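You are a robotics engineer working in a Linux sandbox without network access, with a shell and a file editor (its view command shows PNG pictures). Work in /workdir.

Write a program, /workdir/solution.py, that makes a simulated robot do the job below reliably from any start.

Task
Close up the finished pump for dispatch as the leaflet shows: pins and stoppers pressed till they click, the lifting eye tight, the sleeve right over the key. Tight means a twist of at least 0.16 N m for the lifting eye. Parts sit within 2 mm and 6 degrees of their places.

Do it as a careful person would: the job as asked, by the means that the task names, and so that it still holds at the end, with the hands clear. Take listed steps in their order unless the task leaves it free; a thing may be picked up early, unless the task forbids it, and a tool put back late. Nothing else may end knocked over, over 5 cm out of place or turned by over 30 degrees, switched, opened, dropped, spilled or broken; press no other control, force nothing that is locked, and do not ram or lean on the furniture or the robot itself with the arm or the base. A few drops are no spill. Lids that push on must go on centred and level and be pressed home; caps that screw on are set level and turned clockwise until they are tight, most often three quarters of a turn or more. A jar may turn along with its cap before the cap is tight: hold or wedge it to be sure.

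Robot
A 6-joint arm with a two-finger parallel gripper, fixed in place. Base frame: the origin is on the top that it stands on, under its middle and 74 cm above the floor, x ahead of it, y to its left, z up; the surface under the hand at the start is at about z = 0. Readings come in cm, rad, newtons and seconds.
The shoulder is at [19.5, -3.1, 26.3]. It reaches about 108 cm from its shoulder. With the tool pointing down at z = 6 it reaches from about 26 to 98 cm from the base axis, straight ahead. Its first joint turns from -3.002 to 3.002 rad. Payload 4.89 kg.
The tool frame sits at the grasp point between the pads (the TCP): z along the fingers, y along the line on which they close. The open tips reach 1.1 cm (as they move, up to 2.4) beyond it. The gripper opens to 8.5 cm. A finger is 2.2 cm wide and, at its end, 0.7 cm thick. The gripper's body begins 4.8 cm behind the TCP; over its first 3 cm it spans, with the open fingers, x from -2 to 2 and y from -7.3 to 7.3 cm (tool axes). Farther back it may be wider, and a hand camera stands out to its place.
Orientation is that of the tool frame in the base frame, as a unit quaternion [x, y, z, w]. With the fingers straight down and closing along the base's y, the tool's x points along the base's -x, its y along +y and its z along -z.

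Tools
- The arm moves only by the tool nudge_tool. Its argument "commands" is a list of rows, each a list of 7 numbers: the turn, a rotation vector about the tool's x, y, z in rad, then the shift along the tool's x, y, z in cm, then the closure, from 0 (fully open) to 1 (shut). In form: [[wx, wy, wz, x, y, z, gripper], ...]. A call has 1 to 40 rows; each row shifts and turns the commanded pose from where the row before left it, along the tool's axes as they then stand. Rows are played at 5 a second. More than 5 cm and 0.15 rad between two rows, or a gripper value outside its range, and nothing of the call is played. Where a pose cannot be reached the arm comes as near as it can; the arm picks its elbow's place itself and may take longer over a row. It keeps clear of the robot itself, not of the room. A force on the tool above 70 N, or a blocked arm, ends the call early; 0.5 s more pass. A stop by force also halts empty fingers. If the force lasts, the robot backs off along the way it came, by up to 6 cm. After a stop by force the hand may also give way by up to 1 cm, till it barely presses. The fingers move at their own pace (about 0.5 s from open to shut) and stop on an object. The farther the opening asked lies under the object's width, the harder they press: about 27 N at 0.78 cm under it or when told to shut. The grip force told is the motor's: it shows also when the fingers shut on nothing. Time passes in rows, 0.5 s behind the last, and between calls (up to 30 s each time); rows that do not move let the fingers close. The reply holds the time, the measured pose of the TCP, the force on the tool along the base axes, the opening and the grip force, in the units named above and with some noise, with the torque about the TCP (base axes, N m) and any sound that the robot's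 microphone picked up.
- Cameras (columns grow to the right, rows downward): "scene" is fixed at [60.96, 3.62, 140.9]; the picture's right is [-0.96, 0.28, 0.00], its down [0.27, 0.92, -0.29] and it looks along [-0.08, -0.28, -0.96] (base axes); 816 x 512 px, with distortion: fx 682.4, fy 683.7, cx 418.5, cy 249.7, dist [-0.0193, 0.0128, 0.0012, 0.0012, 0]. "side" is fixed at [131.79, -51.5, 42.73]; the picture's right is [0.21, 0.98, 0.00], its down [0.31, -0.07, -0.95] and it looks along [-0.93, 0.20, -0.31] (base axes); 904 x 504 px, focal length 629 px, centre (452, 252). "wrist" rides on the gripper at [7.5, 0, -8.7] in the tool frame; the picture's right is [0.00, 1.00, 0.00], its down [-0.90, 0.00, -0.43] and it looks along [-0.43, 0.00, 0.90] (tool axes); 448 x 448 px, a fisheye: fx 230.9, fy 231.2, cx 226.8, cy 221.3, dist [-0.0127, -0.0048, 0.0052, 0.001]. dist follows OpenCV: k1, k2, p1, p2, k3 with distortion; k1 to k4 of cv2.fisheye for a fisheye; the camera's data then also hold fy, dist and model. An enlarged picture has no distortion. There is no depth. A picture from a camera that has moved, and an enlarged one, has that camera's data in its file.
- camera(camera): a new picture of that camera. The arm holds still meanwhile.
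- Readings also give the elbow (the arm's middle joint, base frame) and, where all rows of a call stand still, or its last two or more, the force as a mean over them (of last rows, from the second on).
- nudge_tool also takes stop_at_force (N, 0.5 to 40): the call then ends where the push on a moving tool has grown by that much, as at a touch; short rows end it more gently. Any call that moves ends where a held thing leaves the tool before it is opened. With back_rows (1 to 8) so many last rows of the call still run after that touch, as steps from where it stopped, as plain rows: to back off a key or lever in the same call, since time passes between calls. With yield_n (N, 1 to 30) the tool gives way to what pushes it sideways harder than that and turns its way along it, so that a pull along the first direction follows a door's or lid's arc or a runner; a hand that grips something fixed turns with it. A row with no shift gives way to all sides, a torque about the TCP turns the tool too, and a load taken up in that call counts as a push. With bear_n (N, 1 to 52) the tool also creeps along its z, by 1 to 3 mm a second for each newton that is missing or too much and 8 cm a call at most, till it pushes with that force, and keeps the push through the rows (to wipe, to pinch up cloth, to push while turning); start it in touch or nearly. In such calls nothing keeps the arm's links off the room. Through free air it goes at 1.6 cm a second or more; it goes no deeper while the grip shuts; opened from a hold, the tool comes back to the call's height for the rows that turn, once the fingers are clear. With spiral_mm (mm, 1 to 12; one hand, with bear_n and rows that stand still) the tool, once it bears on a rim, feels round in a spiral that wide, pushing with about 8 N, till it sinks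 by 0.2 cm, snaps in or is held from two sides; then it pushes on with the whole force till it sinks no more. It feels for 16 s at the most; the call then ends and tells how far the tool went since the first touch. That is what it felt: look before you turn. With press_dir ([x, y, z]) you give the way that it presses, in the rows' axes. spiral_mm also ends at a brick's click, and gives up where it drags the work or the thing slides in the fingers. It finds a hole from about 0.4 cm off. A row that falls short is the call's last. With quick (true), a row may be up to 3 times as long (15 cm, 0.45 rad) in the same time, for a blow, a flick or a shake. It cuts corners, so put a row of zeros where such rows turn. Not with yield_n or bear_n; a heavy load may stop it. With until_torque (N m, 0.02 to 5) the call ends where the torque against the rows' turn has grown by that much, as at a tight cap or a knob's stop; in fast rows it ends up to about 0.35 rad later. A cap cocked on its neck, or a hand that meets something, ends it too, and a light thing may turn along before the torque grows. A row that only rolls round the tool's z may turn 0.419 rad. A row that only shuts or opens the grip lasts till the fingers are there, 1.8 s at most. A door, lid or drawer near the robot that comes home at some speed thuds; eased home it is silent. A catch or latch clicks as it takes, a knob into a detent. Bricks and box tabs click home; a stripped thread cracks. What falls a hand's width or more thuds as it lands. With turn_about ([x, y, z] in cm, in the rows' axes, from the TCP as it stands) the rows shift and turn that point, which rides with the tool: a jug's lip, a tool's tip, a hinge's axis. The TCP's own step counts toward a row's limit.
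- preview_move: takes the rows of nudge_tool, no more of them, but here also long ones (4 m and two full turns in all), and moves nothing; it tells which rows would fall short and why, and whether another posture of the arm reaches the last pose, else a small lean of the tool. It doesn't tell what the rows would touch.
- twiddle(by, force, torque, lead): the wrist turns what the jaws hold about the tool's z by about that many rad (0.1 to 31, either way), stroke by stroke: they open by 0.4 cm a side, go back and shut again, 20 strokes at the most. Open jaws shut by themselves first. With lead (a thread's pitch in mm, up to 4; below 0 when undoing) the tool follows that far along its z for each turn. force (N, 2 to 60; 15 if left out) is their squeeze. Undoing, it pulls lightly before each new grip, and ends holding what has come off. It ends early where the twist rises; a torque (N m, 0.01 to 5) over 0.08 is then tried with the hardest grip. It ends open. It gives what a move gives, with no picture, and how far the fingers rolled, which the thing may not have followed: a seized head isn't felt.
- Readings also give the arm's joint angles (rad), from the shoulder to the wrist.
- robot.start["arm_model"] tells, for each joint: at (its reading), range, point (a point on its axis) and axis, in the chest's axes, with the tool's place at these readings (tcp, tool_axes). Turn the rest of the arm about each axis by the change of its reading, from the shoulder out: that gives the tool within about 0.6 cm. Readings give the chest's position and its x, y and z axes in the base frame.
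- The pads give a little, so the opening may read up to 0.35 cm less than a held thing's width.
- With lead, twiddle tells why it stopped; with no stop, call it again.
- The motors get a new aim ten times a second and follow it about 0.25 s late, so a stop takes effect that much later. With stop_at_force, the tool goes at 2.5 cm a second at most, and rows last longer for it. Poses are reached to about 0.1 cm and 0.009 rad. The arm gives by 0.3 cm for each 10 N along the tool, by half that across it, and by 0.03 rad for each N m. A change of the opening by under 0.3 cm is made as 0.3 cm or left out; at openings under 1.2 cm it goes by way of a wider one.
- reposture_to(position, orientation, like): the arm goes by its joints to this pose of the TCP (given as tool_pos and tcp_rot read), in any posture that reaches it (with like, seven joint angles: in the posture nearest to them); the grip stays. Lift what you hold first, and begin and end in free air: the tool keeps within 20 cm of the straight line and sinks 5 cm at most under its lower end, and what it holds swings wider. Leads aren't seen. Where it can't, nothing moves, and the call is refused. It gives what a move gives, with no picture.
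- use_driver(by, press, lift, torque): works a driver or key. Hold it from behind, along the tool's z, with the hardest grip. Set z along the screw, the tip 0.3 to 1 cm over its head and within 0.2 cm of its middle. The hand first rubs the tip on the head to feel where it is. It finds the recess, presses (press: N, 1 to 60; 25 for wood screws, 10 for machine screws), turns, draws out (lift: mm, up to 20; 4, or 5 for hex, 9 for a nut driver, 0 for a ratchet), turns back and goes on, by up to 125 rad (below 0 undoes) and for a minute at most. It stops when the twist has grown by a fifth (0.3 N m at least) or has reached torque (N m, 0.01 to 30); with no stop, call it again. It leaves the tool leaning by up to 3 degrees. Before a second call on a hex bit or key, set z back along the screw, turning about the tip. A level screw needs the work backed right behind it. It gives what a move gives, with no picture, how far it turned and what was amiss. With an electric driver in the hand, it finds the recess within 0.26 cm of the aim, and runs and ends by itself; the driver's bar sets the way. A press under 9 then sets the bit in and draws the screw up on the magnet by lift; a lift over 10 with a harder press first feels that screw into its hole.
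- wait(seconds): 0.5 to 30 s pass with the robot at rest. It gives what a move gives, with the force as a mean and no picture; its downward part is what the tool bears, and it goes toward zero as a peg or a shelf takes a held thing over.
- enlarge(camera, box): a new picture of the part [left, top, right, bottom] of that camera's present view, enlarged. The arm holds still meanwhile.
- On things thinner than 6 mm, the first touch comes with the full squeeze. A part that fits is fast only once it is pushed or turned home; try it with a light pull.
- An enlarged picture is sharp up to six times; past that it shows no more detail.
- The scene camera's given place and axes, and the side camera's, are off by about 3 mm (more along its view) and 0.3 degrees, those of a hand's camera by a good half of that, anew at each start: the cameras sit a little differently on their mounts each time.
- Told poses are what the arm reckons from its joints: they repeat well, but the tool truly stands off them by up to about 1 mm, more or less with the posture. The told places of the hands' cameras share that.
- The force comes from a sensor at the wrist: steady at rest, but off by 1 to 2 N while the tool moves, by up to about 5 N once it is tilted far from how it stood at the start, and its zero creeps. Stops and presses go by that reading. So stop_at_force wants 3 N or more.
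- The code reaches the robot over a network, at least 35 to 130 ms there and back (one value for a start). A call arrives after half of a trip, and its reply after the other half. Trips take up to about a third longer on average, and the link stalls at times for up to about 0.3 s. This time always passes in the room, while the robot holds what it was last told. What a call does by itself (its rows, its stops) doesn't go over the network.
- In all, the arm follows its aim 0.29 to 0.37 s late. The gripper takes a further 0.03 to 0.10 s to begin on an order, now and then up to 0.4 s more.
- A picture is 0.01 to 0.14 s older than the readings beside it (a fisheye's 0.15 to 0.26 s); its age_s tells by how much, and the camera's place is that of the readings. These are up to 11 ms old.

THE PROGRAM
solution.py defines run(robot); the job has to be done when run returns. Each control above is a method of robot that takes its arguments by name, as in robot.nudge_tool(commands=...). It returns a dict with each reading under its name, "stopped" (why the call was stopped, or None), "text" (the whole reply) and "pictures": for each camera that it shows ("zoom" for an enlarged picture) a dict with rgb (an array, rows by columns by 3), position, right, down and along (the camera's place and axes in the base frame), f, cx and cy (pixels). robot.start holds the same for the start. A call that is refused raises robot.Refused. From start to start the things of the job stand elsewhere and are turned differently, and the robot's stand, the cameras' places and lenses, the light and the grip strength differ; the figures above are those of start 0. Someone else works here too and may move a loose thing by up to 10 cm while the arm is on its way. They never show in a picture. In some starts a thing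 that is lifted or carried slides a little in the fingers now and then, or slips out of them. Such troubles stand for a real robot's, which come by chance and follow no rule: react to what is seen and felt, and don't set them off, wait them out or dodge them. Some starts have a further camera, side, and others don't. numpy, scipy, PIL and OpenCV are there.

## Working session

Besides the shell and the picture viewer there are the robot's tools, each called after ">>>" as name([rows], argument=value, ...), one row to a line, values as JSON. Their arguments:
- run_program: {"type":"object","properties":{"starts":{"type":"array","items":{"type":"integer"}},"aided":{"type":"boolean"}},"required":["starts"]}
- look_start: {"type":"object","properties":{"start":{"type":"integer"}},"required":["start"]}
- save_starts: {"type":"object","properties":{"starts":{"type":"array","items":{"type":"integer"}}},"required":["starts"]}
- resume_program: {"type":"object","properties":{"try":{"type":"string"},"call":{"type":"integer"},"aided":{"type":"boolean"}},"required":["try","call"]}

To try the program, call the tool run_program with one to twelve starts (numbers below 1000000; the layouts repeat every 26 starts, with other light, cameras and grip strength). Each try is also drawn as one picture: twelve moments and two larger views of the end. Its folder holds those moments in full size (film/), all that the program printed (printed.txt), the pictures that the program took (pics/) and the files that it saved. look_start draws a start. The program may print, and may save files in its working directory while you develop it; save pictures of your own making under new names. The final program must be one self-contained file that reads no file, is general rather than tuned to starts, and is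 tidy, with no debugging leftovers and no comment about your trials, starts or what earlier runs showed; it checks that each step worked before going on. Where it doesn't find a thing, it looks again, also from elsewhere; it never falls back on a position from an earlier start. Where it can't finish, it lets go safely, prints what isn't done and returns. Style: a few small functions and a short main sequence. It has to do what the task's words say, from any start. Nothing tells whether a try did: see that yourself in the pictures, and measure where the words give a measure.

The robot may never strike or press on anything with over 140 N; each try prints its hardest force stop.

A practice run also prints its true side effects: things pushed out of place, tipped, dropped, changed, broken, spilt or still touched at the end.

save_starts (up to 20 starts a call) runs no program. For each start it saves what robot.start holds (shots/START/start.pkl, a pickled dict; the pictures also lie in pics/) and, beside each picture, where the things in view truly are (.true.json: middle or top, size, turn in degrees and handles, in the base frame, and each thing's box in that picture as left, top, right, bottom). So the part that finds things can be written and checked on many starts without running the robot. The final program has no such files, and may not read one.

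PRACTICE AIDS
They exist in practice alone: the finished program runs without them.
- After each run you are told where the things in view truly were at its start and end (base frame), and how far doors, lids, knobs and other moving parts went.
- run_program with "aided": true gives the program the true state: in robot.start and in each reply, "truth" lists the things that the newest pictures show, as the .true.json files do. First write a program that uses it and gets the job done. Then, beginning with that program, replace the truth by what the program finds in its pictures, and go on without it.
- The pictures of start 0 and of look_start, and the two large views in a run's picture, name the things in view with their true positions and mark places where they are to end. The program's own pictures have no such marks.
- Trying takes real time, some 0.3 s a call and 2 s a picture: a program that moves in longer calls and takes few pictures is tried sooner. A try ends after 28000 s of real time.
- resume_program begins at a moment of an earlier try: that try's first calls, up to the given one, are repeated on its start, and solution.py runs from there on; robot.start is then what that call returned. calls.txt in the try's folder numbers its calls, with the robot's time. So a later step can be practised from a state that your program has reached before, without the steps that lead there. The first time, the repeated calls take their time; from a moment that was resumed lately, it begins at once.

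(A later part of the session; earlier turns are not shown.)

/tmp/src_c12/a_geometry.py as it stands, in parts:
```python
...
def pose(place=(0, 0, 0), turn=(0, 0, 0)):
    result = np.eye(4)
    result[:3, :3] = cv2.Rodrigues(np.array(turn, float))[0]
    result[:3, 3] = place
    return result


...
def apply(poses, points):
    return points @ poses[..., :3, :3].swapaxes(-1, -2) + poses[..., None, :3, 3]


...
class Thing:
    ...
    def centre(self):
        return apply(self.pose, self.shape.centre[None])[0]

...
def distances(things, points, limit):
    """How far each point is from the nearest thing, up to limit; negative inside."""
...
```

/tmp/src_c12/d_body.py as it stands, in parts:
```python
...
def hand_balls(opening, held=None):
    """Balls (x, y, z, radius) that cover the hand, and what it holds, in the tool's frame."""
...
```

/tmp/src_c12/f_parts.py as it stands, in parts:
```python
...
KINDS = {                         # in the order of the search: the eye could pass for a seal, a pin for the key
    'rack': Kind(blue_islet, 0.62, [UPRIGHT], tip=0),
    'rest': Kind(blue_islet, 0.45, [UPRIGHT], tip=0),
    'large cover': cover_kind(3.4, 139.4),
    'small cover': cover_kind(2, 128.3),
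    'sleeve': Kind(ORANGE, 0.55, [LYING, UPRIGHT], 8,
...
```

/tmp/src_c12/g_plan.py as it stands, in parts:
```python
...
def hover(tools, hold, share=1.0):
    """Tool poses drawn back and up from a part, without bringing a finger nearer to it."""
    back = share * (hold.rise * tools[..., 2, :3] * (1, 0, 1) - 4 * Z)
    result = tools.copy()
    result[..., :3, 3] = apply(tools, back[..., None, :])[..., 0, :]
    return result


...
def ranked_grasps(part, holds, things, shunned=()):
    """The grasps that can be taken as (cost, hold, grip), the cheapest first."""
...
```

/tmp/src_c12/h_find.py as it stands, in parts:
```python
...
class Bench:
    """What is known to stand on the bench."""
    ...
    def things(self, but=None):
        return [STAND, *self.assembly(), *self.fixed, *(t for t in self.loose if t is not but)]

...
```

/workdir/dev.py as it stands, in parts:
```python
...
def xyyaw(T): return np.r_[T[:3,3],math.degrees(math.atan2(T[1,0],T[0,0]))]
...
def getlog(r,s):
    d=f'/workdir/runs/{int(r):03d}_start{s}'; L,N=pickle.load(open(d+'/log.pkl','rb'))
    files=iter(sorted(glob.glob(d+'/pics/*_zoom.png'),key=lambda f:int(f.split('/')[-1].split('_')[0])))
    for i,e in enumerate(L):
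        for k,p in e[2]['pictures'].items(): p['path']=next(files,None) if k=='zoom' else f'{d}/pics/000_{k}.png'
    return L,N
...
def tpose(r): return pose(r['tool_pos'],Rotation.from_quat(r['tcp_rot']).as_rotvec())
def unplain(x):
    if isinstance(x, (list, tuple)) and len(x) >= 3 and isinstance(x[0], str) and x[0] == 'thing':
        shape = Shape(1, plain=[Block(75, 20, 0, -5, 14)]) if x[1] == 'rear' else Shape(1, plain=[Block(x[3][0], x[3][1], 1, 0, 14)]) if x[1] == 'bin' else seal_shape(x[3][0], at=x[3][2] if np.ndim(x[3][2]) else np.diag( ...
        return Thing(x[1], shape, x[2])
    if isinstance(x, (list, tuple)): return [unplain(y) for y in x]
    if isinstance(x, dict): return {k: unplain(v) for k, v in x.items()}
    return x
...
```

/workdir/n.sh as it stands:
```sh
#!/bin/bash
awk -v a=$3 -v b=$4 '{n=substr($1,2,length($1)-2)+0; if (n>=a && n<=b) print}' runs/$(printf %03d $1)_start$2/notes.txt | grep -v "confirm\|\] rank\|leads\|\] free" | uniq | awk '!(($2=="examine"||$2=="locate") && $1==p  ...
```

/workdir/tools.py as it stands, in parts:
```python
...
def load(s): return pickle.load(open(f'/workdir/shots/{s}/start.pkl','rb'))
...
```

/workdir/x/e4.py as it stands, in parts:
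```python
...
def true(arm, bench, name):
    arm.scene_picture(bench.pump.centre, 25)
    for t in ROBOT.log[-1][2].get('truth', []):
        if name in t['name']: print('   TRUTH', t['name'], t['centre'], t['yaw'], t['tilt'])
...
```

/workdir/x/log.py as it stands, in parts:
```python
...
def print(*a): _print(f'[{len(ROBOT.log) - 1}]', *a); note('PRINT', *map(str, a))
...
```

```bash
cd /workdir && cat > /tmp/miss.py <<'E'
import sys; sys.path.insert(0,'/workdir')
from dev import *
for r,s in [(36,131),(36,133),(36,134),(36,135),(36,136),(36,137),(37,115),(37,116),(37,120),(37,121),(37,122),(37,123),(37,125),(35,105),(35,108),(35,109),(35,102),(35,110),(35,113)]:
    L,N=pickle.load(open(f'/workdir/runs/{r:03d}_start{s}/log.pkl','rb'))
    for i,a,k in N:
        if a[0]=='PRINT' and ('missed' in a[1] or 'was stopped' in a[1]):
            print(r,s,s%26,i,a[1][:110])
            for j in range(i-4,i+1):
                n,kw,rep=L[j]
                if n=='nudge_tool':
                    T=tpose(rep)
                    print('     ',j,len(kw['commands']),{x:y for x,y in kw.items() if x!='commands'},T[:3,3],'tilt',round(math.degrees(math.acos(-T[2,2]))),'w',rep['gripper_width'],'F',rep['ft_force'],(rep.get('stopped') or '')[:40])
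E
python3 /tmp/miss.py | cut -c1-200 | head -230
```

```text
36 131 1 209 pin: the fingers missed the pin
      205 2 {} [ 74.1  -10.32   3.58] tilt 60 w 2.28 F [-0.6, 1.4, -1.5] 
      206 2 {} [ 74.19 -10.33   3.59] tilt 60 w 2.28 F [-0.8, 1.0, -1.6] 
      207 9 {'stop_at_force': 5} [ 74.08 -10.24   3.47] tilt 60 w 2.28 F [-1.7, 1.0, -1.0] stopped in row 4: the force on the tool 
      208 1 {} [ 74.09 -10.25   3.47] tilt 60 w 2.28 F [-1.4, 0.8, -1.2] 
      209 3 {} [ 75.75 -13.3    8.46] tilt 60 w 2.28 F [-0.6, 1.3, -2.0] 
36 131 1 297 pin: the fingers missed the pin
      293 3 {} [76.15 -8.76  4.58] tilt 15 w 2.28 F [-0.1, 0.2, 1.1] 
      294 2 {} [76.24 -8.74  4.59] tilt 15 w 2.28 F [0.1, 0.0, 1.4] 
      295 10 {'stop_at_force': 5} [76.2  -8.88  3.49] tilt 15 w 2.28 F [0.2, -0.5, 0.8] stopped in row 8: the force on the tool 
      296 1 {} [76.21 -8.89  3.51] tilt 15 w 2.28 F [0.1, -0.5, 0.8] 
      297 3 {} [76.33 -7.8  10.43] tilt 15 w 2.28 F [-0.1, -0.4, 0.6] 
36 131 1 330 pin: the arm was stopped: stopped in row 5: the held thing left the tool; the commanded pose is now the measur
      326 2 {} [76.12  3.04  4.44] tilt 30 w 3.81 F [0.0, 0.7, 0.1] 
      327 10 {'stop_at_force': 5} [75.59  3.19  2.75] tilt 30 w 3.81 F [0.4, 0.0, 0.3] 
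      328 1 {} [75.59  3.19  2.75] tilt 30 w 2.86 F [0.5, 0.0, 0.6] 
      329 10 {'stop_at_force': 18} [75.65  3.19  6.26] tilt 30 w 2.86 F [-0.1, 0.8, -0.7] 
      330 13 {} [74.79 10.06 16.39] tilt 29 w 1.8 F [0.1, 0.5, -0.5] stopped in row 5: the held thing left th
36 131 1 638 stopper: the arm was stopped: stopped in row 8: the held thing left the tool; the commanded pose is now the me
      634 2 {} [78.97  7.98  5.21] tilt 1 w 2.89 F [-0.6, 0.4, -0.1] 
      635 10 {'stop_at_force': 5} [78.95  7.99  3.52] tilt 1 w 2.89 F [-0.8, 0.1, 0.4] 
      636 1 {} [78.95  8.    3.54] tilt 1 w 2.01 F [-1.4, -0.1, 0.6] 
      637 10 {'stop_at_force': 18} [78.95  8.01  7.05] tilt 1 w 2.01 F [-1.3, 0.3, 0.0] 
      638 10 {} [72.28  7.71 18.19] tilt 1 w 0.99 F [-0.7, 0.2, -0.3] stopped in row 8: the held thing left th
36 133 3 198 pin: the fingers missed the pin
      194 3 {} [76.04 -4.81  4.19] tilt 45 w 2.28 F [-0.1, 0.5, -0.1] 
      195 10 {'stop_at_force': 5} [75.5  -4.48  2.77] tilt 45 w 2.28 F [0.3, 0.6, 0.2] 
      196 1 {} [75.5  -4.48  2.77] tilt 45 w 0.42 F [0.2, 0.7, 0.3] 
      197 1 {} [75.5  -4.48  2.76] tilt 45 w 2.28 F [0.4, 0.7, 0.1] 
      198 3 {} [77.8  -6.02  8.56] tilt 45 w 2.28 F [-0.2, 0.7, -0.1] 
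36 133 3 345 stopper: the arm was stopped: stopped in row 6: the held thing left the tool; the commanded pose is now the me
      341 2 {} [83.59  7.95  5.24] tilt 0 w 2.89 F [-0.5, 0.2, 0.4] 
      342 10 {'stop_at_force': 5} [83.63  7.93  3.41] tilt 0 w 2.89 F [-0.7, 0.0, 0.9] 
      343 1 {} [83.63  7.93  3.41] tilt 0 w 2.01 F [-0.4, 0.1, 0.9] 
      344 10 {'stop_at_force': 18} [83.61  8.02  6.95] tilt 0 w 2.01 F [-0.2, 0.2, -0.1] 
      345 10 {} [81.51  7.83 16.94] tilt 0 w 0.99 F [-0.4, 0.4, 0.2] stopped in row 6: the held thing left th
36 134 4 216 pin: the fingers missed the pin
      213 3 {} [25.83 -8.27  4.31] tilt 38 w 3.81 F [-0.3, 0.8, 0.5] 
      214 10 {'stop_at_force': 5} [25.72 -7.91  3.44] tilt 38 w 3.81 F [-0.2, 1.4, -0.2] stopped in row 8: the force on the tool 
      215 1 {} [25.72 -7.92  3.45] tilt 38 w 3.81 F [0.5, 1.2, 0.0] 
      216 3 {} [ 27.   -10.07   9.62] tilt 38 w 3.81 F [0.5, 1.3, -0.2] 
36 134 4 330 pin: the fingers missed the pin
      326 3 {} [25.75 -8.45  4.06] tilt 45 w 3.81 F [-0.8, 1.5, 0.6] 
      327 2 {} [25.69 -8.56  4.06] tilt 45 w 3.81 F [-0.4, 1.3, 0.5] 
      328 10 {'stop_at_force': 5} [25.47 -8.08  2.95] tilt 45 w 3.81 F [0.0, 0.9, 0.8] stopped in row 9: the force on the tool 
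      329 1 {} [25.47 -8.08  2.97] tilt 45 w 3.81 F [-0.2, 1.1, 0.5] 
      330 3 {} [ 26.55 -10.73   8.79] tilt 45 w 3.81 F [-0.2, 1.7, -0.9] 
36 135 5 225 pin: the fingers missed the pin
      221 2 {} [84.68 -2.46  4.58] tilt 15 w 2.27 F [-0.2, -0.1, 0.0] 
      222 10 {'stop_at_force': 5} [84.79 -2.76  2.78] tilt 15 w 2.27 F [0.0, 0.6, 0.2] 
      223 1 {} [84.79 -2.76  2.77] tilt 15 w 0.38 F [0.2, 0.6, 0.1] 
      224 1 {} [84.79 -2.76  2.77] tilt 15 w 2.27 F [0.1, 0.5, 0.0] 
      225 3 {} [84.46 -1.76  9.62] tilt 15 w 2.27 F [0.2, -0.5, -0.6] 
36 136 6 180 pin: the fingers missed the pin
      176 2 {} [84.4  -4.    4.51] tilt 15 w 2.28 F [-1.3, -0.6, 0.5] 
      177 10 {'stop_at_force': 5} [84.39 -3.75  2.82] tilt 15 w 2.28 F [-0.7, -1.4, 0.7] 
      178 1 {} [84.39 -3.75  2.82] tilt 15 w 0.41 F [-0.6, -1.3, 0.5] 
      179 1 {} [84.39 -3.76  2.81] tilt 15 w 2.28 F [-0.6, -1.2, 0.9] 
      180 3 {} [84.46 -4.82  9.72] tilt 15 w 2.28 F [-1.2, -1.1, 0.2] 
36 137 7 444 key: the arm was stopped: stopped in row 6: the held thing left the tool; the commanded pose is now the measur
      440 2 {} [ 57.42 -17.62   5.89] tilt 0 w 1.93 F [0.4, 1.0, 0.7] 
      441 10 {'stop_at_force': 5} [ 57.43 -17.49   4.22] tilt 0 w 1.93 F [0.1, 0.8, 0.5] 
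      442 1 {} [ 57.44 -17.49   4.23] tilt 0 w 1.01 F [0.6, 0.7, 0.9] 
      443 10 {'stop_at_force': 18} [ 57.39 -17.46   7.7 ] tilt 0 w 1.01 F [0.4, 0.8, 0.0] 
      444 18 {} [ 50.53 -11.36  17.65] tilt 0 w 0.0 F [0.3, 0.6, -0.1] stopped in row 6: the held thing left th
37 115 11 86 large cover: the fingers missed the large cover
      82 2 {} [ 62.77 -75.07   5.92] tilt 15 w 2.92 F [0.5, 0.2, -0.2] 
      83 10 {'stop_at_force': 5} [ 63.09 -75.2    4.16] tilt 15 w 2.92 F [0.6, 0.2, -0.8] 
      84 1 {} [ 63.09 -75.2    4.16] tilt 15 w 1.04 F [0.5, 0.1, -0.5] 
      85 1 {} [ 63.09 -75.2    4.15] tilt 15 w 2.92 F [0.6, 0.4, -0.5] 
      86 3 {} [ 62.47 -74.4   10.94] tilt 15 w 2.92 F [0.2, 0.2, -0.7] 
37 115 11 188 pin: the arm was stopped: stopped in row 7: the held thing left the tool; the commanded pose is now the measur
      184 2 {} [ 37.26 -27.07   3.6 ] tilt 60 w 2.28 F [-0.3, 2.7, 1.9] 
      185 9 {'stop_at_force': 5} [ 36.48 -27.02   2.37] tilt 60 w 2.28 F [-0.4, 2.4, 1.5] 
      186 1 {} [ 36.48 -27.02   2.37] tilt 60 w 1.36 F [-0.1, 2.6, 1.3] 
      187 10 {'stop_at_force': 18} [ 36.48 -26.96   5.81] tilt 60 w 1.36 F [-0.6, 1.9, 0.7] 
      188 21 {} [ 35.35 -33.22  13.71] tilt 46 w 0.4 F [-0.9, 2.2, 0.5] stopped in row 7: the held thing left th
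37 115 11 222 pin: the fingers missed the pin
      218 2 {} [ 44.14 -33.61   3.7 ] tilt 60 w 2.28 F [-0.6, 2.6, 0.8] 
      219 2 {} [ 44.1  -33.74   3.7 ] tilt 60 w 2.28 F [-0.6, 3.2, 0.8] 
      220 9 {'stop_at_force': 5} [ 43.39 -33.28   2.66] tilt 60 w 2.28 F [-1.1, 2.2, 1.2] stopped in row 9: the force on the tool 
      221 1 {} [ 43.39 -33.28   2.66] tilt 60 w 2.28 F [-1.1, 2.3, 0.9] 
      222 3 {} [ 46.42 -34.99   7.65] tilt 60 w 2.28 F [-1.5, 3.1, 0.6] 
37 115 11 320 pin: the arm was stopped: stopped in row 18: the held thing left the tool; the commanded pose is now the measu
      316 2 {} [  9.42 -34.71   4.46] tilt 15 w 3.8 F [-0.4, 0.7, 0.6] 
      317 10 {'stop_at_force': 5} [  9.33 -34.59   2.77] tilt 15 w 3.8 F [-0.2, 1.0, 0.6] 
      318 1 {} [  9.34 -34.59   2.76] tilt 15 w 2.88 F [-0.3, 1.3, 0.5] 
      319 10 {'stop_at_force': 18} [  9.39 -34.62   6.33] tilt 15 w 2.88 F [-0.6, 0.7, -0.8] 
      320 24 {} [ 24.84 -55.04   9.21] tilt 6 w 1.8 F [-0.3, 0.7, 0.2] stopped in row 18: the held thing left t
37 116 12 348 eye: the arm was stopped: stopped in row 2: the held thing left the tool; the commanded pose is now the measur
      344 2 {} [ 59.99 -10.83  19.02] tilt 38 w 3.81 F [0.0, -0.8, -2.0] 
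      345 2 {} [ 59.99 -10.83  19.03] tilt 38 w 3.81 F [-0.2, -0.8, -1.9] 
      346 15 {'stop_at_force': 7} [ 59.96 -10.86  18.2 ] tilt 38 w 3.81 F [-0.2, 0.0, -1.2] stopped in row 12: the force on the tool
      347 3 {'bear_n': 7, 'press_dir': [-0.6219930421679326, -0.008505681133891054, 0.7829765698174681], 'spiral_mm': 4} [ 59.96 -10.86  18.19] tilt 38 w 3.81 F [-0.9, -1.1, -0.8] stopped in row 3: it
      348 2 {} [ 59.94 -10.83  20.4 ] tilt 38 w 2.64 F [-0.1, -0.5, -1.7] stopped in row 2: the held thing left th
37 120 16 308 stopper: the fingers missed the stopper
      304 2 {} [90.8   8.97  5.15] tilt 0 w 2.88 F [0.0, -0.2, 1.1] 
      305 10 {'stop_at_force': 5} [90.78  8.99  3.45] tilt 0 w 2.88 F [0.0, -0.5, 0.8] 
      306 1 {} [90.78  8.99  3.44] tilt 0 w 1.0 F [0.2, -0.6, 0.8] 
      307 1 {} [90.78  8.99  3.44] tilt 0 w 2.88 F [0.2, -0.7, 0.7] 
      308 3 {} [90.77  8.96 10.45] tilt 0 w 2.88 F [0.1, -0.7, 0.7] 
37 120 16 385 eye: the arm was stopped: stopped in row 2: the held thing left the tool; the commanded pose is now the measur
      381 2 {} [62.55  4.88 17.75] tilt 57 w 3.79 F [0.5, 1.0, -5.2] 
      382 2 {} [62.61  5.03 17.86] tilt 57 w 3.79 F [0.1, 0.9, -5.2] 
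      383 15 {'stop_at_force': 7} [62.61  4.98 17.  ] tilt 57 w 3.79 F [0.1, 1.6, -3.7] stopped in row 13: the force on the tool
      384 3 {'bear_n': 7, 'press_dir': [-0.8355453570614214, -0.011645391276512844, 0.5492980440117357], 'spiral_mm': 4} [62.61  4.96 16.99] tilt 57 w 3.79 F [-0.2, 1.0, -4.2] stopped in row 3: it san
      385 2 {} [62.6  5.  19.2] tilt 56 w 2.64 F [0.6, 1.5, -4.4] stopped in row 2: the held thing left th
37 121 17 107 small cover: the fingers missed the small cover
      103 2 {} [ 23.05 -31.46   5.88] tilt 15 w 2.91 F [-0.2, -0.7, 0.2] 
      104 10 {'stop_at_force': 5} [ 22.96 -31.24   4.23] tilt 15 w 2.91 F [-0.1, -0.7, 0.4] 
      105 1 {} [ 22.96 -31.24   4.22] tilt 15 w 1.02 F [-0.1, -0.3, 0.5] 
      106 1 {} [ 22.96 -31.24   4.22] tilt 15 w 2.91 F [-0.2, -0.5, 0.0] 
      107 3 {} [ 23.42 -32.08  11.1 ] tilt 15 w 2.91 F [0.0, -0.8, -0.2] 
37 121 17 284 pin: the fingers missed the pin
      281 3 {} [ 65.95 -69.91   4.34] tilt 0 w 3.81 F [1.1, 0.0, 0.0] 
      282 10 {'stop_at_force': 5} [ 65.91 -69.96   3.83] tilt 0 w 3.81 F [0.0, -0.1, 0.0] stopped in row 5: the force on the tool 
      283 1 {} [ 65.9  -69.96   3.83] tilt 0 w 3.81 F [0.0, -0.3, -0.1] 
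      284 3 {} [ 65.96 -69.96  10.81] tilt 0 w 3.81 F [-0.2, -0.8, -0.8] 
37 122 18 86 large cover: the fingers missed the large cover
      82 2 {} [ 20.65 -11.1    5.47] tilt 45 w 2.92 F [0.0, -0.8, -0.9] 
      83 10 {'stop_at_force': 5} [ 20.15 -10.49   4.06] tilt 45 w 2.92 F [0.0, -1.6, -2.3] 
      84 1 {} [ 20.15 -10.49   4.06] tilt 45 w 0.99 F [0.0, -1.4, -2.3] 
      85 1 {} [ 20.15 -10.49   4.05] tilt 45 w 2.92 F [0.0, -1.6, -2.3] 
      86 3 {} [ 22.36 -12.25   9.88] tilt 45 w 2.92 F [-0.2, -1.8, -2.2] 
37 123 19 248 pin: the arm was stopped: stopped in row 6: the held thing left the tool; the commanded pose is now the measur
      244 2 {} [102.18 -11.18   4.41] tilt 30 w 3.8 F [0.5, 0.6, 1.9] 
      245 10 {'stop_at_force': 5} [102.65 -11.37   2.85] tilt 30 w 3.8 F [0.2, 0.4, 1.3] 
      246 1 {} [102.65 -11.37   2.84] tilt 30 w 2.88 F [0.4, 0.5, 1.4] 
      247 10 {'stop_at_force': 18} [102.65 -11.33   6.4 ] tilt 30 w 2.88 F [0.8, 0.4, 1.2] 
      248 20 {} [97.43 -7.64  8.69] tilt 22 w 1.8 F [0.9, 0.2, 0.6] stopped in row 6: the held thing left th
37 123 19 275 pin: the fingers missed the pin
      271 2 {} [101.84  -9.11   4.43] tilt 30 w 2.28 F [1.0, 0.1, 0.9] 
      272 10 {'stop_at_force': 5} [102.34  -9.16   2.87] tilt 30 w 2.28 F [1.3, 0.1, 1.5] 
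      273 1 {} [102.34  -9.16   2.87] tilt 30 w 0.4 F [1.3, 0.0, 1.7] 
      274 1 {} [102.34  -9.16   2.86] tilt 30 w 2.28 F [1.4, -0.1, 1.9] 
      275 3 {} [100.36  -8.77   9.34] tilt 30 w 2.28 F [0.2, 0.0, 0.4] 
37 123 19 397 eye: the arm was stopped: stopped in row 1: the held thing left the tool; the commanded pose is now the measur
      393 10 {'stop_at_force': 5} [ 98.06 -15.62   2.67] tilt 15 w 4.76 F [1.1, 0.0, 1.3] 
      394 1 {} [ 98.06 -15.61   2.68] tilt 15 w 3.6 F [0.8, 0.0, 1.6] 
      395 10 {'stop_at_force': 18} [ 97.99 -15.6    6.2 ] tilt 15 w 3.6 F [1.7, -0.7, -0.2] 
      396 18 {} [64.27  4.53  5.65] tilt 15 w 3.52 F [1.2, -0.5, 1.3] 
      397 2 {} [64.37  4.61  4.58] tilt 15 w 2.68 F [0.7, -1.1, 1.2] stopped in row 1: the held thing left th
37 125 21 502 sleeve: the arm was stopped: stopped in row 8: the held thing left the tool; the commanded pose is now the mea
      498 2 {} [ 57.8  -61.15   5.39] tilt 0 w 5.88 F [0.0, 0.2, 0.8] 
      499 10 {'stop_at_force': 5} [ 57.8  -61.13   3.58] tilt 0 w 5.88 F [0.1, 0.1, 1.0] 
      500 1 {} [ 57.8  -61.14   3.6 ] tilt 0 w 4.99 F [0.0, -0.4, 1.7] 
      501 10 {'stop_at_force': 18} [ 57.81 -61.09   7.11] tilt 0 w 4.99 F [-0.6, -0.1, -0.5] 
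      502 33 {} [ 57.31 -59.98   8.85] tilt 10 w 3.67 F [-0.2, 0.1, 0.2] stopped in row 8: the held thing left th
35 105 1 291 pin: the fingers missed the pin
      287 2 {} [74.48 -1.66  4.32] tilt 38 w 2.28 F [-0.3, -0.6, 0.3] 
      288 10 {'stop_at_force': 5} [73.89 -2.14  2.86] tilt 38 w 2.28 F [-0.8, -0.2, 0.2] 
      289 1 {} [73.89 -2.14  2.86] tilt 38 w 0.41 F [-0.9, -0.3, 0.3] 
      290 1 {} [73.89 -2.14  2.85] tilt 38 w 2.28 F [-0.7, -0.5, 0.4] 
      291 3 {} [75.92 -0.82  8.98] tilt 38 w 2.28 F [-0.4, -0.8, -0.3] 
35 105 1 319 pin: the fingers missed the pin
      315 3 {} [76.7  -9.31  4.71] tilt 15 w 2.32 F [-1.1, 0.3, 5.4] 
      316 2 {} [76.71 -9.33  4.7 ] tilt 15 w 2.32 F [-1.7, 2.3, 9.8] 
      317 11 {'stop_at_force': 5} [76.71 -9.34  4.71] tilt 15 w 2.32 F [0.4, 0.5, 2.0] stopped in row 3: the force on the tool 
      318 1 {} [76.72 -9.34  4.72] tilt 15 w 2.28 F [0.6, -0.1, 0.7] 
      319 3 {} [77.48 -8.69 11.52] tilt 14 w 2.28 F [0.3, 0.1, -0.4] 
35 108 4 364 pin: the arm was stopped: stopped in row 8: the held thing left the tool; the commanded pose is now the measur
      360 2 {} [ 19.9  -20.57   4.47] tilt 30 w 3.81 F [-1.3, 0.2, -1.2] 
      361 10 {'stop_at_force': 5} [ 19.48 -20.09   2.78] tilt 30 w 3.81 F [-1.3, 0.3, -1.5] 
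      362 1 {} [ 19.48 -20.09   2.78] tilt 30 w 2.84 F [-1.4, 0.1, -1.5] 
      363 10 {'stop_at_force': 18} [ 19.5  -20.14   6.3 ] tilt 30 w 2.84 F [-1.2, 0.2, -2.1] 
      364 22 {} [ 26.42 -33.7   19.26] tilt 25 w 1.8 F [-1.5, 0.8, -1.7] stopped in row 8: the held thing left th
35 108 4 426 pin: the fingers missed the pin
      422 3 {} [25.85 -8.33  4.24] tilt 38 w 3.81 F [-1.3, 0.7, -1.7] 
      423 2 {} [25.85 -8.32  4.25] tilt 38 w 3.81 F [-1.5, 0.6, -1.5] 
      424 10 {'stop_at_force': 5} [25.67 -7.91  3.27] tilt 38 w 3.81 F [-2.0, 0.6, -2.1] stopped in row 8: the force on the tool 
      425 1 {} [25.67 -7.92  3.28] tilt 38 w 3.81 F [-1.8, 0.5, -2.3] 
      426 3 {} [ 26.86 -10.03   9.49] tilt 38 w 3.81 F [-1.8, 0.2, -2.4] 
35 108 4 637 eye: the arm was stopped: stopped in row 40: the force on the tool passed its limit at 81 N (the readings are 
      633 2 {} [19.35 -9.92  3.78] tilt 45 w 6.24 F [-0.4, 0.8, -0.5] 
      634 10 {'stop_at_force': 5} [18.71 -9.91  2.29] tilt 45 w 6.24 F [-0.2, 0.6, -0.5] 
      635 1 {} [18.71 -9.91  2.3 ] tilt 45 w 5.0 F [0.3, 0.6, -0.1] 
      636 10 {'stop_at_force': 18} [18.67 -9.85  5.76] tilt 45 w 5.0 F [-0.7, 0.5, -1.5] 
      637 40 {} [  1.13 -74.39  18.08] tilt 45 w 4.05 F [-2.3, -0.9, 4.1] stopped in row 40: the force on the tool
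35 109 5 253 pin: the fingers missed the pin
      249 2 {} [ 76.26 -22.32   4.37] tilt 38 w 2.28 F [2.4, -1.3, 0.1] 
      250 10 {'stop_at_force': 5} [ 76.14 -21.81   2.67] tilt 38 w 2.28 F [1.5, -1.2, 0.2] 
      251 1 {} [ 76.14 -21.81   2.67] tilt 38 w 0.4 F [1.7, -1.3, 0.2] 
      252 1 {} [ 76.13 -21.82   2.66] tilt 38 w 2.28 F [1.8, -1.3, 0.3] 
      253 3 {} [ 76.94 -24.07   8.9 ] tilt 38 w 2.28 F [2.3, -1.4, -0.6] 
35 102 24 153 pin: the fingers missed the pin
      149 2 {} [47.06 60.1   4.62] tilt 15 w 2.28 F [0.2, -0.2, -0.2] 
      150 11 {'stop_at_force': 5} [47.25 59.84  2.85] tilt 15 w 2.28 F [0.5, 0.1, 0.2] 
      151 1 {} [47.25 59.84  2.85] tilt 15 w 0.4 F [0.3, 0.3, 0.3] 
      152 1 {} [47.26 59.83  2.85] tilt 15 w 2.28 F [0.5, 0.1, 0.2] 
      153 3 {} [46.48 60.56  9.69] tilt 15 w 2.28 F [0.4, 0.2, -0.8] 
35 110 6 276 pin: the arm was stopped: stopped in row 8: the held thing left the tool; the commanded pose is now the measur
      272 2 {} [ 81.07 -10.54   4.55] tilt 15 w 2.29 F [0.6, 0.0, 0.1] 
      273 10 {'stop_at_force': 5} [ 80.81 -10.72   2.89] tilt 15 w 2.29 F [0.3, 0.1, 0.3] 
      274 1 {} [ 80.82 -10.72   2.89] tilt 15 w 1.37 F [0.2, 0.3, 0.3] 
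      275 10 {'stop_at_force': 18} [ 80.8  -10.76   6.41] tilt 15 w 1.37 F [-0.1, -0.3, -0.3] 
      276 30 {} [79.13 -6.97 17.67] tilt 10 w 0.4 F [-0.3, 0.3, 0.1] stopped in row 8: the held thing left th
35 113 9 126 pin: the arm was stopped: stopped in row 16: the held thing left the tool; the commanded pose is now the measu
      122 2 {} [ 86.6  -21.49   6.46] tilt 0 w 2.32 F [0.5, -0.2, 0.3] 
      123 10 {'stop_at_force': 5} [ 86.58 -21.46   4.65] tilt 0 w 2.32 F [-0.2, 0.4, 0.9] 
      124 1 {} [ 86.57 -21.47   4.66] tilt 0 w 1.4 F [-0.3, 0.0, 1.4] 
      125 10 {'stop_at_force': 18} [ 86.55 -21.48   8.21] tilt 0 w 1.4 F [0.1, -0.3, -0.1] 
      126 25 {} [ 75.44 -17.2   22.06] tilt 0 w 0.48 F [0.1, -0.2, 0.2] stopped in row 16: the held thing left t
35 113 9 402 eye: the arm was stopped: stopped in row 10: the held thing left the tool; the commanded pose is now the measu
      398 3 {} [ 98.68 -18.23   4.29] tilt 15 w 4.76 F [0.8, -1.7, -0.3] 
      399 10 {'stop_at_force': 5} [ 98.91 -18.35   2.63] tilt 15 w 4.76 F [0.6, -1.0, 0.8] 
      400 1 {} [ 98.91 -18.34   2.64] tilt 15 w 3.56 F [0.9, -1.0, 0.9] 
      401 10 {'stop_at_force': 18} [ 98.9  -18.32   6.19] tilt 15 w 3.56 F [0.3, -1.3, -1.5] 
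      402 23 {} [87.06 -6.94 18.17] tilt 6 w 2.65 F [0.0, -0.9, 0.3] stopped in row 10: the held thing left t
```

```bash
cd /workdir && ./n.sh 36 134 195 360 230 | head -70; grep -n "DEV" src/*.py | cut -c1-220
```

```text
[195] hand pin 0.82 [-0.18 -0.01 -0.01] [0.   0.   0.01] slid 0.82 [-0.13 -0.01 -0.09] [0.   0.02 0.01] 24.5
[195] pump [-0.02 -0.03  0.01]
[197] in [ 0.   -0.05  0.68] 0.71 [-0.1  1.9  1.2] True False 24.7
[204] press -0.0 [1.1 0.4 2.2] True True 0.0
[209] examine pin 0.86 0.89 [0.86 0.86 0.56 0.86 0.32 0.52 0.29 0.29] [-0.03 -0.    0.07] [-0.   -0.01 -0.01]
[209] STATE 7 pin 158
[209] PLAN pin 7.66 False [25.1  -6.92  0.7 ] width 2.85 tilts [38. 38.]
[212] hover pin 0.66 [ 0.09 -0.2   0.  ]  0.67 1.0
[214] gripped 3.81 0.1 2.85 [ 0.24  0.06 -0.69] False
[216] PRINT pin: the fingers missed the pin
[220] examine pin 0.22 0.15 [ 0.02  0.12  0.1   0.19  0.08  0.22 -0.   -0.08] [-0.71  0.15  0.97] [ 0.08 -0.06  0.01]
[236] locate pin 0.67 [25.12 -7.08  0.65] [0.66 0.75 0.  ]
[236] SURVEY 0 lacks [] 195
[236] PLAN pin 9.28 False [ 31.66 -26.1    0.7 ] width 1.4 tilts [15. 15.]
[239] hover pin 0.68 [-0.   -0.01  0.  ]  0.68 1.0
[243] gripped 1.39 27.5 1.4 [-0.02 -0.05 -0.03] True
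[255] locate pin 0.69 [ 60.55 -55.62   0.73] [-0.47 -0.88  0.  ]
[255] PLAN pin 2.8 True [ 60.55 -55.62   0.73] width 1.4 tilts [38. 52.]
[258] hover pin 0.46 [ 0.07 -0.02  0.  ]  0.45 1.0
[262] gripped 1.36 26.9 1.4 [-0.04 -0.01 -0.02] True
[265] hand pin 0.78 [-0.16  0.03 -0.01] [-0.    0.01 -0.01] slid 0.76 [-0.12  0.04 -0.07] [-0.    0.01 -0.01] 27.2
[265] pump [0.01 0.05 0.03]
[268] in [-0.   -0.01  0.63] 0.71 [-1.   1.7  8.9] False False 27.4
[274] press -0.0 [ 1.1 -0.8  2.7] True True 0.0
[279] examine pin 0.78 0.76 [0.78 0.78 0.48 0.47 0.3  0.42 0.14 0.26] [-0.05  0.    0.  ] [-0.01 -0.    0.  ]
[279] STATE 8 pin 228
[279] PLAN pin 9.46 False [ 28.65 -28.74   0.7 ] width 2.85 tilts [15.  5.]
[282] hover pin 0.58 [ 0.01 -0.   -0.  ]  0.58 1.0
[286] gripped 2.87 29.0 2.85 [-0.03  0.02 -0.02] True
[298] locate pin 0.7 [ 60.66 -55.66   0.69] [-0.53 -0.85  0.  ]
[298] PLAN pin 3.01 True [ 60.66 -55.66   0.69] width 1.4 tilts [38. 52.]
[301] hover pin 0.45 [0.05 0.05 0.  ]  0.44 1.0
[305] gripped 1.36 24.4 1.4 [-0.03  0.01  0.06] True
[308] hand pin 0.85 [-0.1  -0.04 -0.01] [ 0.  0. -0.] slid 0.81 [ 0.05 -0.04 -0.28] [ 0.   -0.03 -0.  ] 24.5
[308] pump [-0.02 -0.04  0.02]
[311] in [ 0.03 -0.01  0.73] 0.79 [-0.2  2.   5.8] False False 24.7
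[317] press -0.01 [ 0.2 -0.3  2.8] True True 0.0
[322] examine pin 0.85 0.87 [0.85 0.85 0.85 0.55 0.35 0.34 0.34 0.23] [-0.01  0.02  0.  ] [ 0.   -0.01  0.  ]
[322] STATE 9 pin 255
[322] PLAN pin 13.35 False [25.12 -7.08  0.65] width 2.85 tilts [45. 31.]
[325] hover pin 0.47 [-0.02  0.06  0.  ]  0.54 1.0
[328] gripped 3.81 0.0 2.85 [ 0.09 -0.04 -0.4 ] False
[330] PRINT pin: the fingers missed the pin
[334] examine pin 0.2 0.23 [0.03 0.05 0.08 0.14 0.2  0.05 0.09 0.03] [-0.29  0.13  0.89] [ 0.17 -0.19  0.02]
[348] locate pin 0.69 [25.13 -7.12  0.7 ] [0.66 0.75 0.  ]
[348] SURVEY 0 lacks [] 276
[348] PLAN pin 15.29 False [25.13 -7.12  0.7 ] width 2.85 tilts [30. 30.]
[351] hover pin 0.72 [0.02 0.04 0.  ]  0.72 1.0
[355] gripped 2.84 28.7 2.85 [ 0.02 -0.03 -0.06] True
src/e_arm.py:22:        self.force, self.torque = np.array(reply.get('mean force', reply['ft_force'])), np.array(reply['torque'])  #DEV
src/e_arm.py:26:        for line in self.text.split('\n'):  #DEV
src/e_arm.py:27:            if line.startswith('heard') and 'snap' not in line or 'left the tool' in line: note('HEARD', line[:90])  #DEV
src/h_find.py:217:    note('confirm', thing.name, score, thing.centre, is_trusted, thing=thing)  #DEV
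src/h_find.py:284:    note('rank', np.argmax([f[0] for f in fits]))  #DEV
src/h_find.py:296:    note('free', score, tipped.centre, 'plain', np.array([f[0] for f in fits]))  #DEV
src/h_find.py:306:            for back, p in ((2, pictures[0]), (0, pictures[1])): note('locate', guess.name, score, thing.centre, thing.pose[:3, 2], thing=thing, lead=guess.centre, camera=p.pose, back=back, screens=p.sc
src/h_find.py:324:    note('leads', name, place, len(guesses), [(round(s, 2), *t.centre.round()) for s, t in sorted(fits, key=lambda f: -f[0])[:1]], wide=picture.pose, bench=vars(bench))  #DEV
src/h_find.py:361:    note('mouth', score, match(Thing('mouth', MOUTH, open_toward.pose), picture, others), facing[best], thing=open_toward, tool=arm.pose, w=arm.opening)  #DEV
src/h_find.py:379:    note('leaflet', _, leaflet.pose[:3, 3], thing=leaflet)  #DEV
src/h_find.py:384:    note('pump', bench.pump.pose[:3, 3], arm.mount_error[:3, 3], pump=bench.pump, mount=arm.mount_error, scene=arm.scene_error)  #DEV
src/i_skills.py:25:    for back, picture in ((2, pictures[0]), (0, pictures[1])): note('examine', home.name, overhang, tint, thing=home, camera=picture.pose, back=back, screens=picture.screens[0].pose, w=5)  #DEV
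src/i_skills.py:34:    if home.name == 'key': note('keyway', contrast(pictures, home, loop(1.4, 0.2, 0.2, 0.6), loop(2.2, 1.1, 1, 0)).mean())  #DEV
src/i_skills.py:44:    for back, picture in ((2, pictures[0]), (0, pictures[1])): note('examine', home.name, score, match(part, picture, others), np.array([f[0] for f in fits]), (inv(home.pose) @ part.pose)[:3, 3], turn_
src/i_skills.py:125:    note('hover', part.name, score, expected.centre - part.centre, 'MOVED' if better > max(score + 0.1, sure) else '', better, len(outline([part], picture, others)) / len(outline([part], picture)), th
src/i_skills.py:146:    note('gripped', arm.opening, arm.squeeze, plan.hold.width, (inv(tool) @ arm.pose)[:3, 3], bool(arm.held))  #DEV
src/i_skills.py:204:        note('PLAN', seat.name, plan.cost, plan.seated, part.centre, 'width', plan.hold.width, 'tilts', np.degrees(np.arccos(-np.array([(part.pose @ plan.grip)[2, 2], (plan.goal @ plan.grip)[2, 2]]).c
src/i_skills.py:226:    note('hand', part.name, score, (inv(pads) @ steady.pose @ inv(part.pose) @ pads)[:3, 3], turn_between(pads, steady.pose @ inv(part.pose) @ pads), 'SLID' if score < 0.3 or better - 0.8 * norm(turn_
src/i_skills.py:240:    note('pump', (pump_shift(bench, picture, goal[:3, 3], [part]) @ goal)[:3, 3] - goal[:3, 3])  #DEV
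src/i_skills.py:250:        note('in', (inv(goal) @ arm.pose @ arm.held.pose)[:3, 3], short, arm.force, bool(arm.stopped), arm.clicked, arm.squeeze)  #DEV
src/i_skills.py:263:        note('SPIRAL', arm.text[-130:])  #DEV
src/i_skills.py:309:        note('press', out, arm.force, bool(arm.stopped), arm.clicked, abs(tool[2, 0]))  #DEV
src/i_skills.py:337:        note('stroke', arm.pose[:3, 3], arm.opening, arm.force, arm.torque, (arm.stopped or '')[:50])  #DEV
```

```bash
cd /workdir && cat tools.py | head -40; cat > /tmp/r4.py <<'E'
import sys; sys.path.insert(0,'/workdir')
from dev import *
L,N=getlog(36,134)
st=[n for n in N if n[1][0]=='STATE' and n[1][1]==7][-1][2]['state']
b=Bench(**unplain(st)['bench'])
for t in b.things(): print(t.name, xyyaw(t.pose))
for f in glob.glob('/workdir/shots/4/pics/*scene.true.json'):
    for t in json.load(open(f))['things'] if isinstance(json.load(open(f)),dict) else json.load(open(f)): print(t)
E
python3 /tmp/r4.py | cut -c1-220
```

```text
import pickle, json, numpy as np, cv2
def load(s): return pickle.load(open(f'/workdir/shots/{s}/start.pkl','rb'))
def truth(s,c='scene'): return json.load(open(f'/workdir/shots/{s}/pics/000_{c}.true.json'))['things']
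def sheet(ims,cols,path):
    h=max(i.shape[0] for i in ims); w=max(i.shape[1] for i in ims)
    rows=(len(ims)+cols-1)//cols
    out=np.zeros((rows*h,cols*w,3),np.uint8)
    for k,i in enumerate(ims):
        out[k//cols*h:k//cols*h+i.shape[0],k%cols*w:k%cols*w+i.shape[1]]=i
    cv2.imwrite(path,out[...,::-1])
def proj(p,P):
    d=np.asarray(P,float)-p['position']; z=d@p['along']; x=d@p['right']/z; y=d@p['down']/z
    if p.get('model')=='fisheye':
        r=np.hypot(x,y)+1e-9; t=np.arctan2(r*np.abs(z),z); k=p['dist']; s=t*(1+k[0]*t**2+k[1]*t**4+k[2]*t**6+k[3]*t**8)/r*np.sign(z); x,y=x*s,y*s
    elif 'dist' in p:
        k1,k2,p1,p2,k3=p['dist']; r=x*x+y*y; s=1+k1*r+k2*r*r+k3*r**3
        x,y=x*s+2*p1*x*y+p2*(r+2*x*x),y*s+p1*(r+2*y*y)+2*p2*x*y
    return np.stack([p['cx']+p['f']*x,p['cy']+p.get('fy',p['f'])*y],-1)
def ortho(p,o,ex,ey,u0,u1,v0,v1,res,grid=1):
    us=np.arange(u0,u1,res); vs=np.arange(v1,v0,-res)
    P=np.array(o)+us[None,:,None]*np.array(ex)+vs[:,None,None]*np.array(ey)
    uv=(proj(p,P)-0.5).astype(np.float32)
    im=cv2.remap(p['rgb'],uv[...,0],uv[...,1],cv2.INTER_CUBIC)
    if grid:
        ov=im.copy()
        for u in np.arange(np.ceil(u0),u1,grid):
            c=int(round((u-u0)/res)); cv2.line(ov,(c,0),(c,len(vs)),(0,255,0),1); cv2.putText(im,f'{u:g}',(c+2,12),0,0.4,(255,0,255),1); cv2.putText(ov,f'{u:g}',(c+2,12),0,0.4,(255,0,255),1)
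        for v in np.arange(np.ceil(v0),v1,grid):
            r=int(round((v1-v)/res)); cv2.line(ov,(0,r),(len(us),r),(0,255,0),1); cv2.putText(im,f'{v:g}',(2,r-2),0,0.4,(255,0,255),1); cv2.putText(ov,f'{v:g}',(2,r-2),0,0.4,(255,0,255),1)
        im=cv2.addWeighted(im,0.7,ov,0.3,0)
    return im
stand [0. 0. 0. 0.]
pump [ 42.038 -42.694  -0.007 134.999]
large seal [ 36.98  -37.636  12.691 134.999]
small seal [ 45.465 -46.122  12.695 134.999]
large cover [ 37.016 -37.664  13.182 134.759]
small cover [ 45.475 -46.149  13.182 135.108]
pin [ 40.732 -36.449  13.706 135.373]
pin [ 35.806 -41.429  13.68  134.97 ]
pin [ 38.203 -33.906  13.757 134.172]
leaflet [ 22.741 -60.986  -0.007 131.371]
rear [  8.45  -76.281  -0.008 134.999]
rack [ 29.033 -15.522  -0.    134.861]
rest [ 55.856 -36.705   0.    124.228]
sleeve [ 72.824 -65.724   2.5   162.754]
key [ 52.389 -31.597   1.4   124.233]
stopper [ 20.891 -23.911   0.8    -0.295]
stopper [ 18.822 -28.133   0.8   179.615]
pin [ 31.789 -26.252   0.7   -48.239]
pin [ 28.849 -28.74    0.7    -3.347]
eye [ 18.29  -10.986   1.236 -77.164]
pin [25.229 -6.768  0.7   49.076]
{'name': 'large port seal', 'centre': [58.8, -41.0, 1.7], 'size': [4.7, 4.7, 0.5], 'yaw': 124.0, 'tilt': 0, 'foot_top_z': [1.4, 1.9], 'box': [339, 246, 365, 271]}
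{'name': 'large port cover', 'centre': [66.4, -50.0, 1.5], 'size': [5.6, 9.2, 2.9], 'yaw': -157.0, 'tilt': 0, 'foot_top_z': [0.0, 2.9], 'box': [278, 203, 326, 253]}
{'name': 'small port seal', 'centre': [55.2, -35.7, 1.7], 'size': [3.4, 3.4, 0.5], 'yaw': 124.0, 'tilt': 0, 'foot_top_z': [1.4, 1.9], 'box': [368, 271, 386, 290]}
{'name': 'small port cover', 'centre': [59.6, -67.6, 1.5], 'size': [4.4, 7.8, 2.9], 'yaw': 47.0, 'tilt': 0, 'foot_top_z': [0.0, 2.9], 'box': [296, 124, 337, 156]}
{'name': 'shaft key', 'centre': [52.4, -31.6, 1.9], 'size': [4.0, 1.0, 0.9], 'yaw': 124.0, 'tilt': 0, 'foot_top_z': [1.4, 2.3], 'box': [388, 288, 408, 305]}
{'name': 'shaft sleeve', 'centre': [69.9, -64.8, 2.5], 'size': [6.3, 5.0, 5.0], 'yaw': -17.0, 'tilt': 0, 'foot_top_z': [0.0, 5.0], 'box': [248, 148, 286, 176]}
{'name': 'push pin', 'centre': [28.7, -28.8, 0.7], 'size': [1.4, 1.4, 2.8], 'yaw': 87.0, 'tilt': 90, 'foot_top_z': [-0.2, 1.5], 'box': [516, 275, 531, 283]}
{'name': 'push pin', 'centre': [31.7, -15.5, 1.9], 'size': [1.4, 1.4, 2.8], 'yaw': 135.0, 'tilt': 0, 'foot_top_z': [0.5, 3.3], 'box': [529, 345, 538, 354]}
{'name': 'push pin', 'centre': [25.2, -7.1, 0.7], 'size': [1.4, 1.4, 2.8], 'yaw': 139.0, 'tilt': 90, 'foot_top_z': [-0.2, 1.5], 'box': [576, 379, 587, 395]}
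{'name': 'push pin', 'centre': [31.6, -21.0, 1.9], 'size': [1.4, 1.4, 2.8], 'yaw': 135.0, 'tilt': 0, 'foot_top_z': [0.5, 3.3], 'box': [520, 315, 528, 325]}
{'name': 'push pin', 'centre': [31.7, -26.2, 0.7], 'size': [1.4, 1.4, 2.8], 'yaw': 42.0, 'tilt': 90, 'foot_top_z': [-0.2, 1.5], 'box': [505, 289, 520, 300]}
{'name': 'push pin', 'centre': [19.3, -19.8, 0.7], 'size': [1.4, 1.4, 2.8], 'yaw': 150.0, 'tilt': 90, 'foot_top_z': [-0.2, 1.5], 'box': [583, 302, 591, 318]}
{'name': 'dust stopper', 'centre': [20.9, -24.0, 1.1], 'size': [2.0, 2.0, 2.2], 'yaw': -19.0, 'tilt': 0, 'foot_top_z': [0.0, 2.2], 'box': [566, 284, 578, 295]}
{'name': 'dust stopper', 'centre': [18.9, -28.2, 1.1], 'size': [2.0, 2.0, 2.2], 'yaw': -97.0, 'tilt': 0, 'foot_top_z': [0.0, 2.2], 'box': [569, 260, 580, 271]}
{'name': 'lifting eye', 'centre': [18.0, -9.7, 0.9], 'size': [4.1, 2.4, 5.4], 'yaw': -167.0, 'tilt': 102, 'foot_top_z': [-0.9, 2.7], 'box': [604, 346, 627, 375]}
{'name': 'leaflet', 'centre': [23.2, -60.8, 13.3], 'size': [42.0, 19.3, 26.5], 'yaw': 132.0, 'tilt': 0, 'foot_top_z': [0.0, 26.5], 'box': [386, -15, 649, 213]}
```

```bash
cd /workdir && cat > /tmp/r4.py <<'E'
import sys; sys.path.insert(0,'/workdir')
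from dev import *
L,N=getlog(36,134)
st=[n for n in N if n[1][0]=='STATE' and n[1][1]==9][-1][2]['state']
b=Bench(**unplain(st)['bench'])
pin=[t for t in b.loose if t.name=='pin'][0]; print(pin.centre, pin.pose[:3,2])
rack=[t for t in b.loose if t.name=='rack'][0]
print('pin in rack frame',apply(inv(rack.pose),pin.centre[None]), rack.pose[:3,:3].T@pin.pose[:3,2])
things=b.things(but=pin)
for c,h,g in ranked_grasps(pin,KINDS['pin'].holds,things)[:25]:
    tool=pin.pose@g; hand=hand_balls(h.wide)
    gap=[(distances([rack],apply(hover(tool,h,s),hand[:,:3]),5)-hand[:,3]).min() for s in (0,0.1,0.25,0.5)]
    print(round(c,2),h.width,h.height,h.aside,h.firm,'tilt',round(math.degrees(math.acos(-tool[2,2]))),tool[:3,3],np.array(gap))
for j in (214,328,354):
    T=tpose(L[j][2]); hand=hand_balls(L[j][2]['gripper_width']); P=apply(T,hand[:,:3]); d=distances([rack],P,5)-hand[:,3]
    k=d.argmin(); print(j,d.min(),hand[k],apply(inv(rack.pose),P[k][None]))
    for t in things:
        d=distances([t],P,5)-hand[:,3]
        if d.min()<1.5: print('   ',t.name,d.min())
    print('   bench',(P[:,2]-hand[:,3]).min())
E
python3 /tmp/r4.py | cut -c1-220
```

```text
[25.119 -7.084  0.646] [0.663 0.749 0.   ]
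pin in rack frame [[ 8.753 -3.172  0.646]] [ 0.065 -0.998  0.   ]
1.17 2.85 -0.2 0.0 False tilt 38 [25.462 -7.714  2.691] [0.282 0.236 0.463 0.6  ]
1.62 2.85 -0.2 0.0 False tilt 30 [25.368 -7.542  2.748] [0.346 0.446 0.6   0.6  ]
1.62 2.85 -0.2 0.0 False tilt 45 [25.548 -7.873  2.6  ] [0.182 0.038 0.306 0.6  ]
7.52 2.85 -0.2 0.0 False tilt 30 [25.51  -7.429  2.748] [-0.228 -0.051  0.103  0.6  ]
11.89 2.85 -0.2 0.0 False tilt 30 [25.51  -7.429  2.748] [-0.228 -0.051  0.103  0.6  ]
214 0.3644328414032736 [-1.1   -1.905  0.373  0.   ] [[ 7.616 -1.013  2.464]]
    stand 0.5999999999999996
    pump 0.5999999999999996
    large seal 0.5999999999999996
    small seal 0.5999999999999996
    large cover 0.5999999999999996
    small cover 0.5999999999999996
    pin 0.5999999999999996
    pin 0.5999999999999996
    pin 0.5999999999999996
    pin 0.5999999999999996
    pin 0.5999999999999996
    leaflet 0.5999999999999996
    rear 0.5999999999999996
    rack 0.3644328414032736
    rest 0.5999999999999996
    sleeve 0.5999999999999996
    key 0.5999999999999996
    stopper 0.5999999999999996
    stopper 0.5999999999999996
    eye 0.5999999999999996
   bench 0.8854434083232969
328 0.37532257124351615 [-1.1   -1.905  0.373  0.   ] [[ 8.075 -0.765  1.909]]
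    stand 0.5999999999999996
    pump 0.5999999999999996
    large seal 0.5999999999999996
    small seal 0.5999999999999996
    large cover 0.5999999999999996
    small cover 0.5999999999999996
    pin 0.5999999999999996
    pin 0.5999999999999996
    pin 0.5999999999999996
    pin 0.5999999999999996
    pin 0.5999999999999996
    leaflet 0.5999999999999996
    rear 0.5999999999999996
    rack 0.37532257124351615
    rest 0.5999999999999996
    sleeve 0.5999999999999996
    key 0.5999999999999996
    stopper 0.5999999999999996
    stopper 0.5999999999999996
    eye 0.5999999999999996
   bench 0.49457006425365435
354 0.2992633152125439 [-1.1   -1.905  0.373  0.   ] [[ 7.999 -0.987  1.941]]
    stand 0.5999999999999996
    pump 0.5999999999999996
    large seal 0.5999999999999996
    small seal 0.5999999999999996
    large cover 0.5999999999999996
    small cover 0.5999999999999996
    pin 0.5999999999999996
    pin 0.5999999999999996
    pin 0.5999999999999996
    pin 0.5999999999999996
    pin 0.5999999999999996
    leaflet 0.5999999999999996
    rear 0.5999999999999996
    rack 0.2992633152125439
    rest 0.5999999999999996
    sleeve 0.5999999999999996
    key 0.5999999999999996
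    stopper 0.5999999999999996
    stopper 0.5999999999999996
    eye 0.5999999999999996
   bench 0.20254369970873887
```

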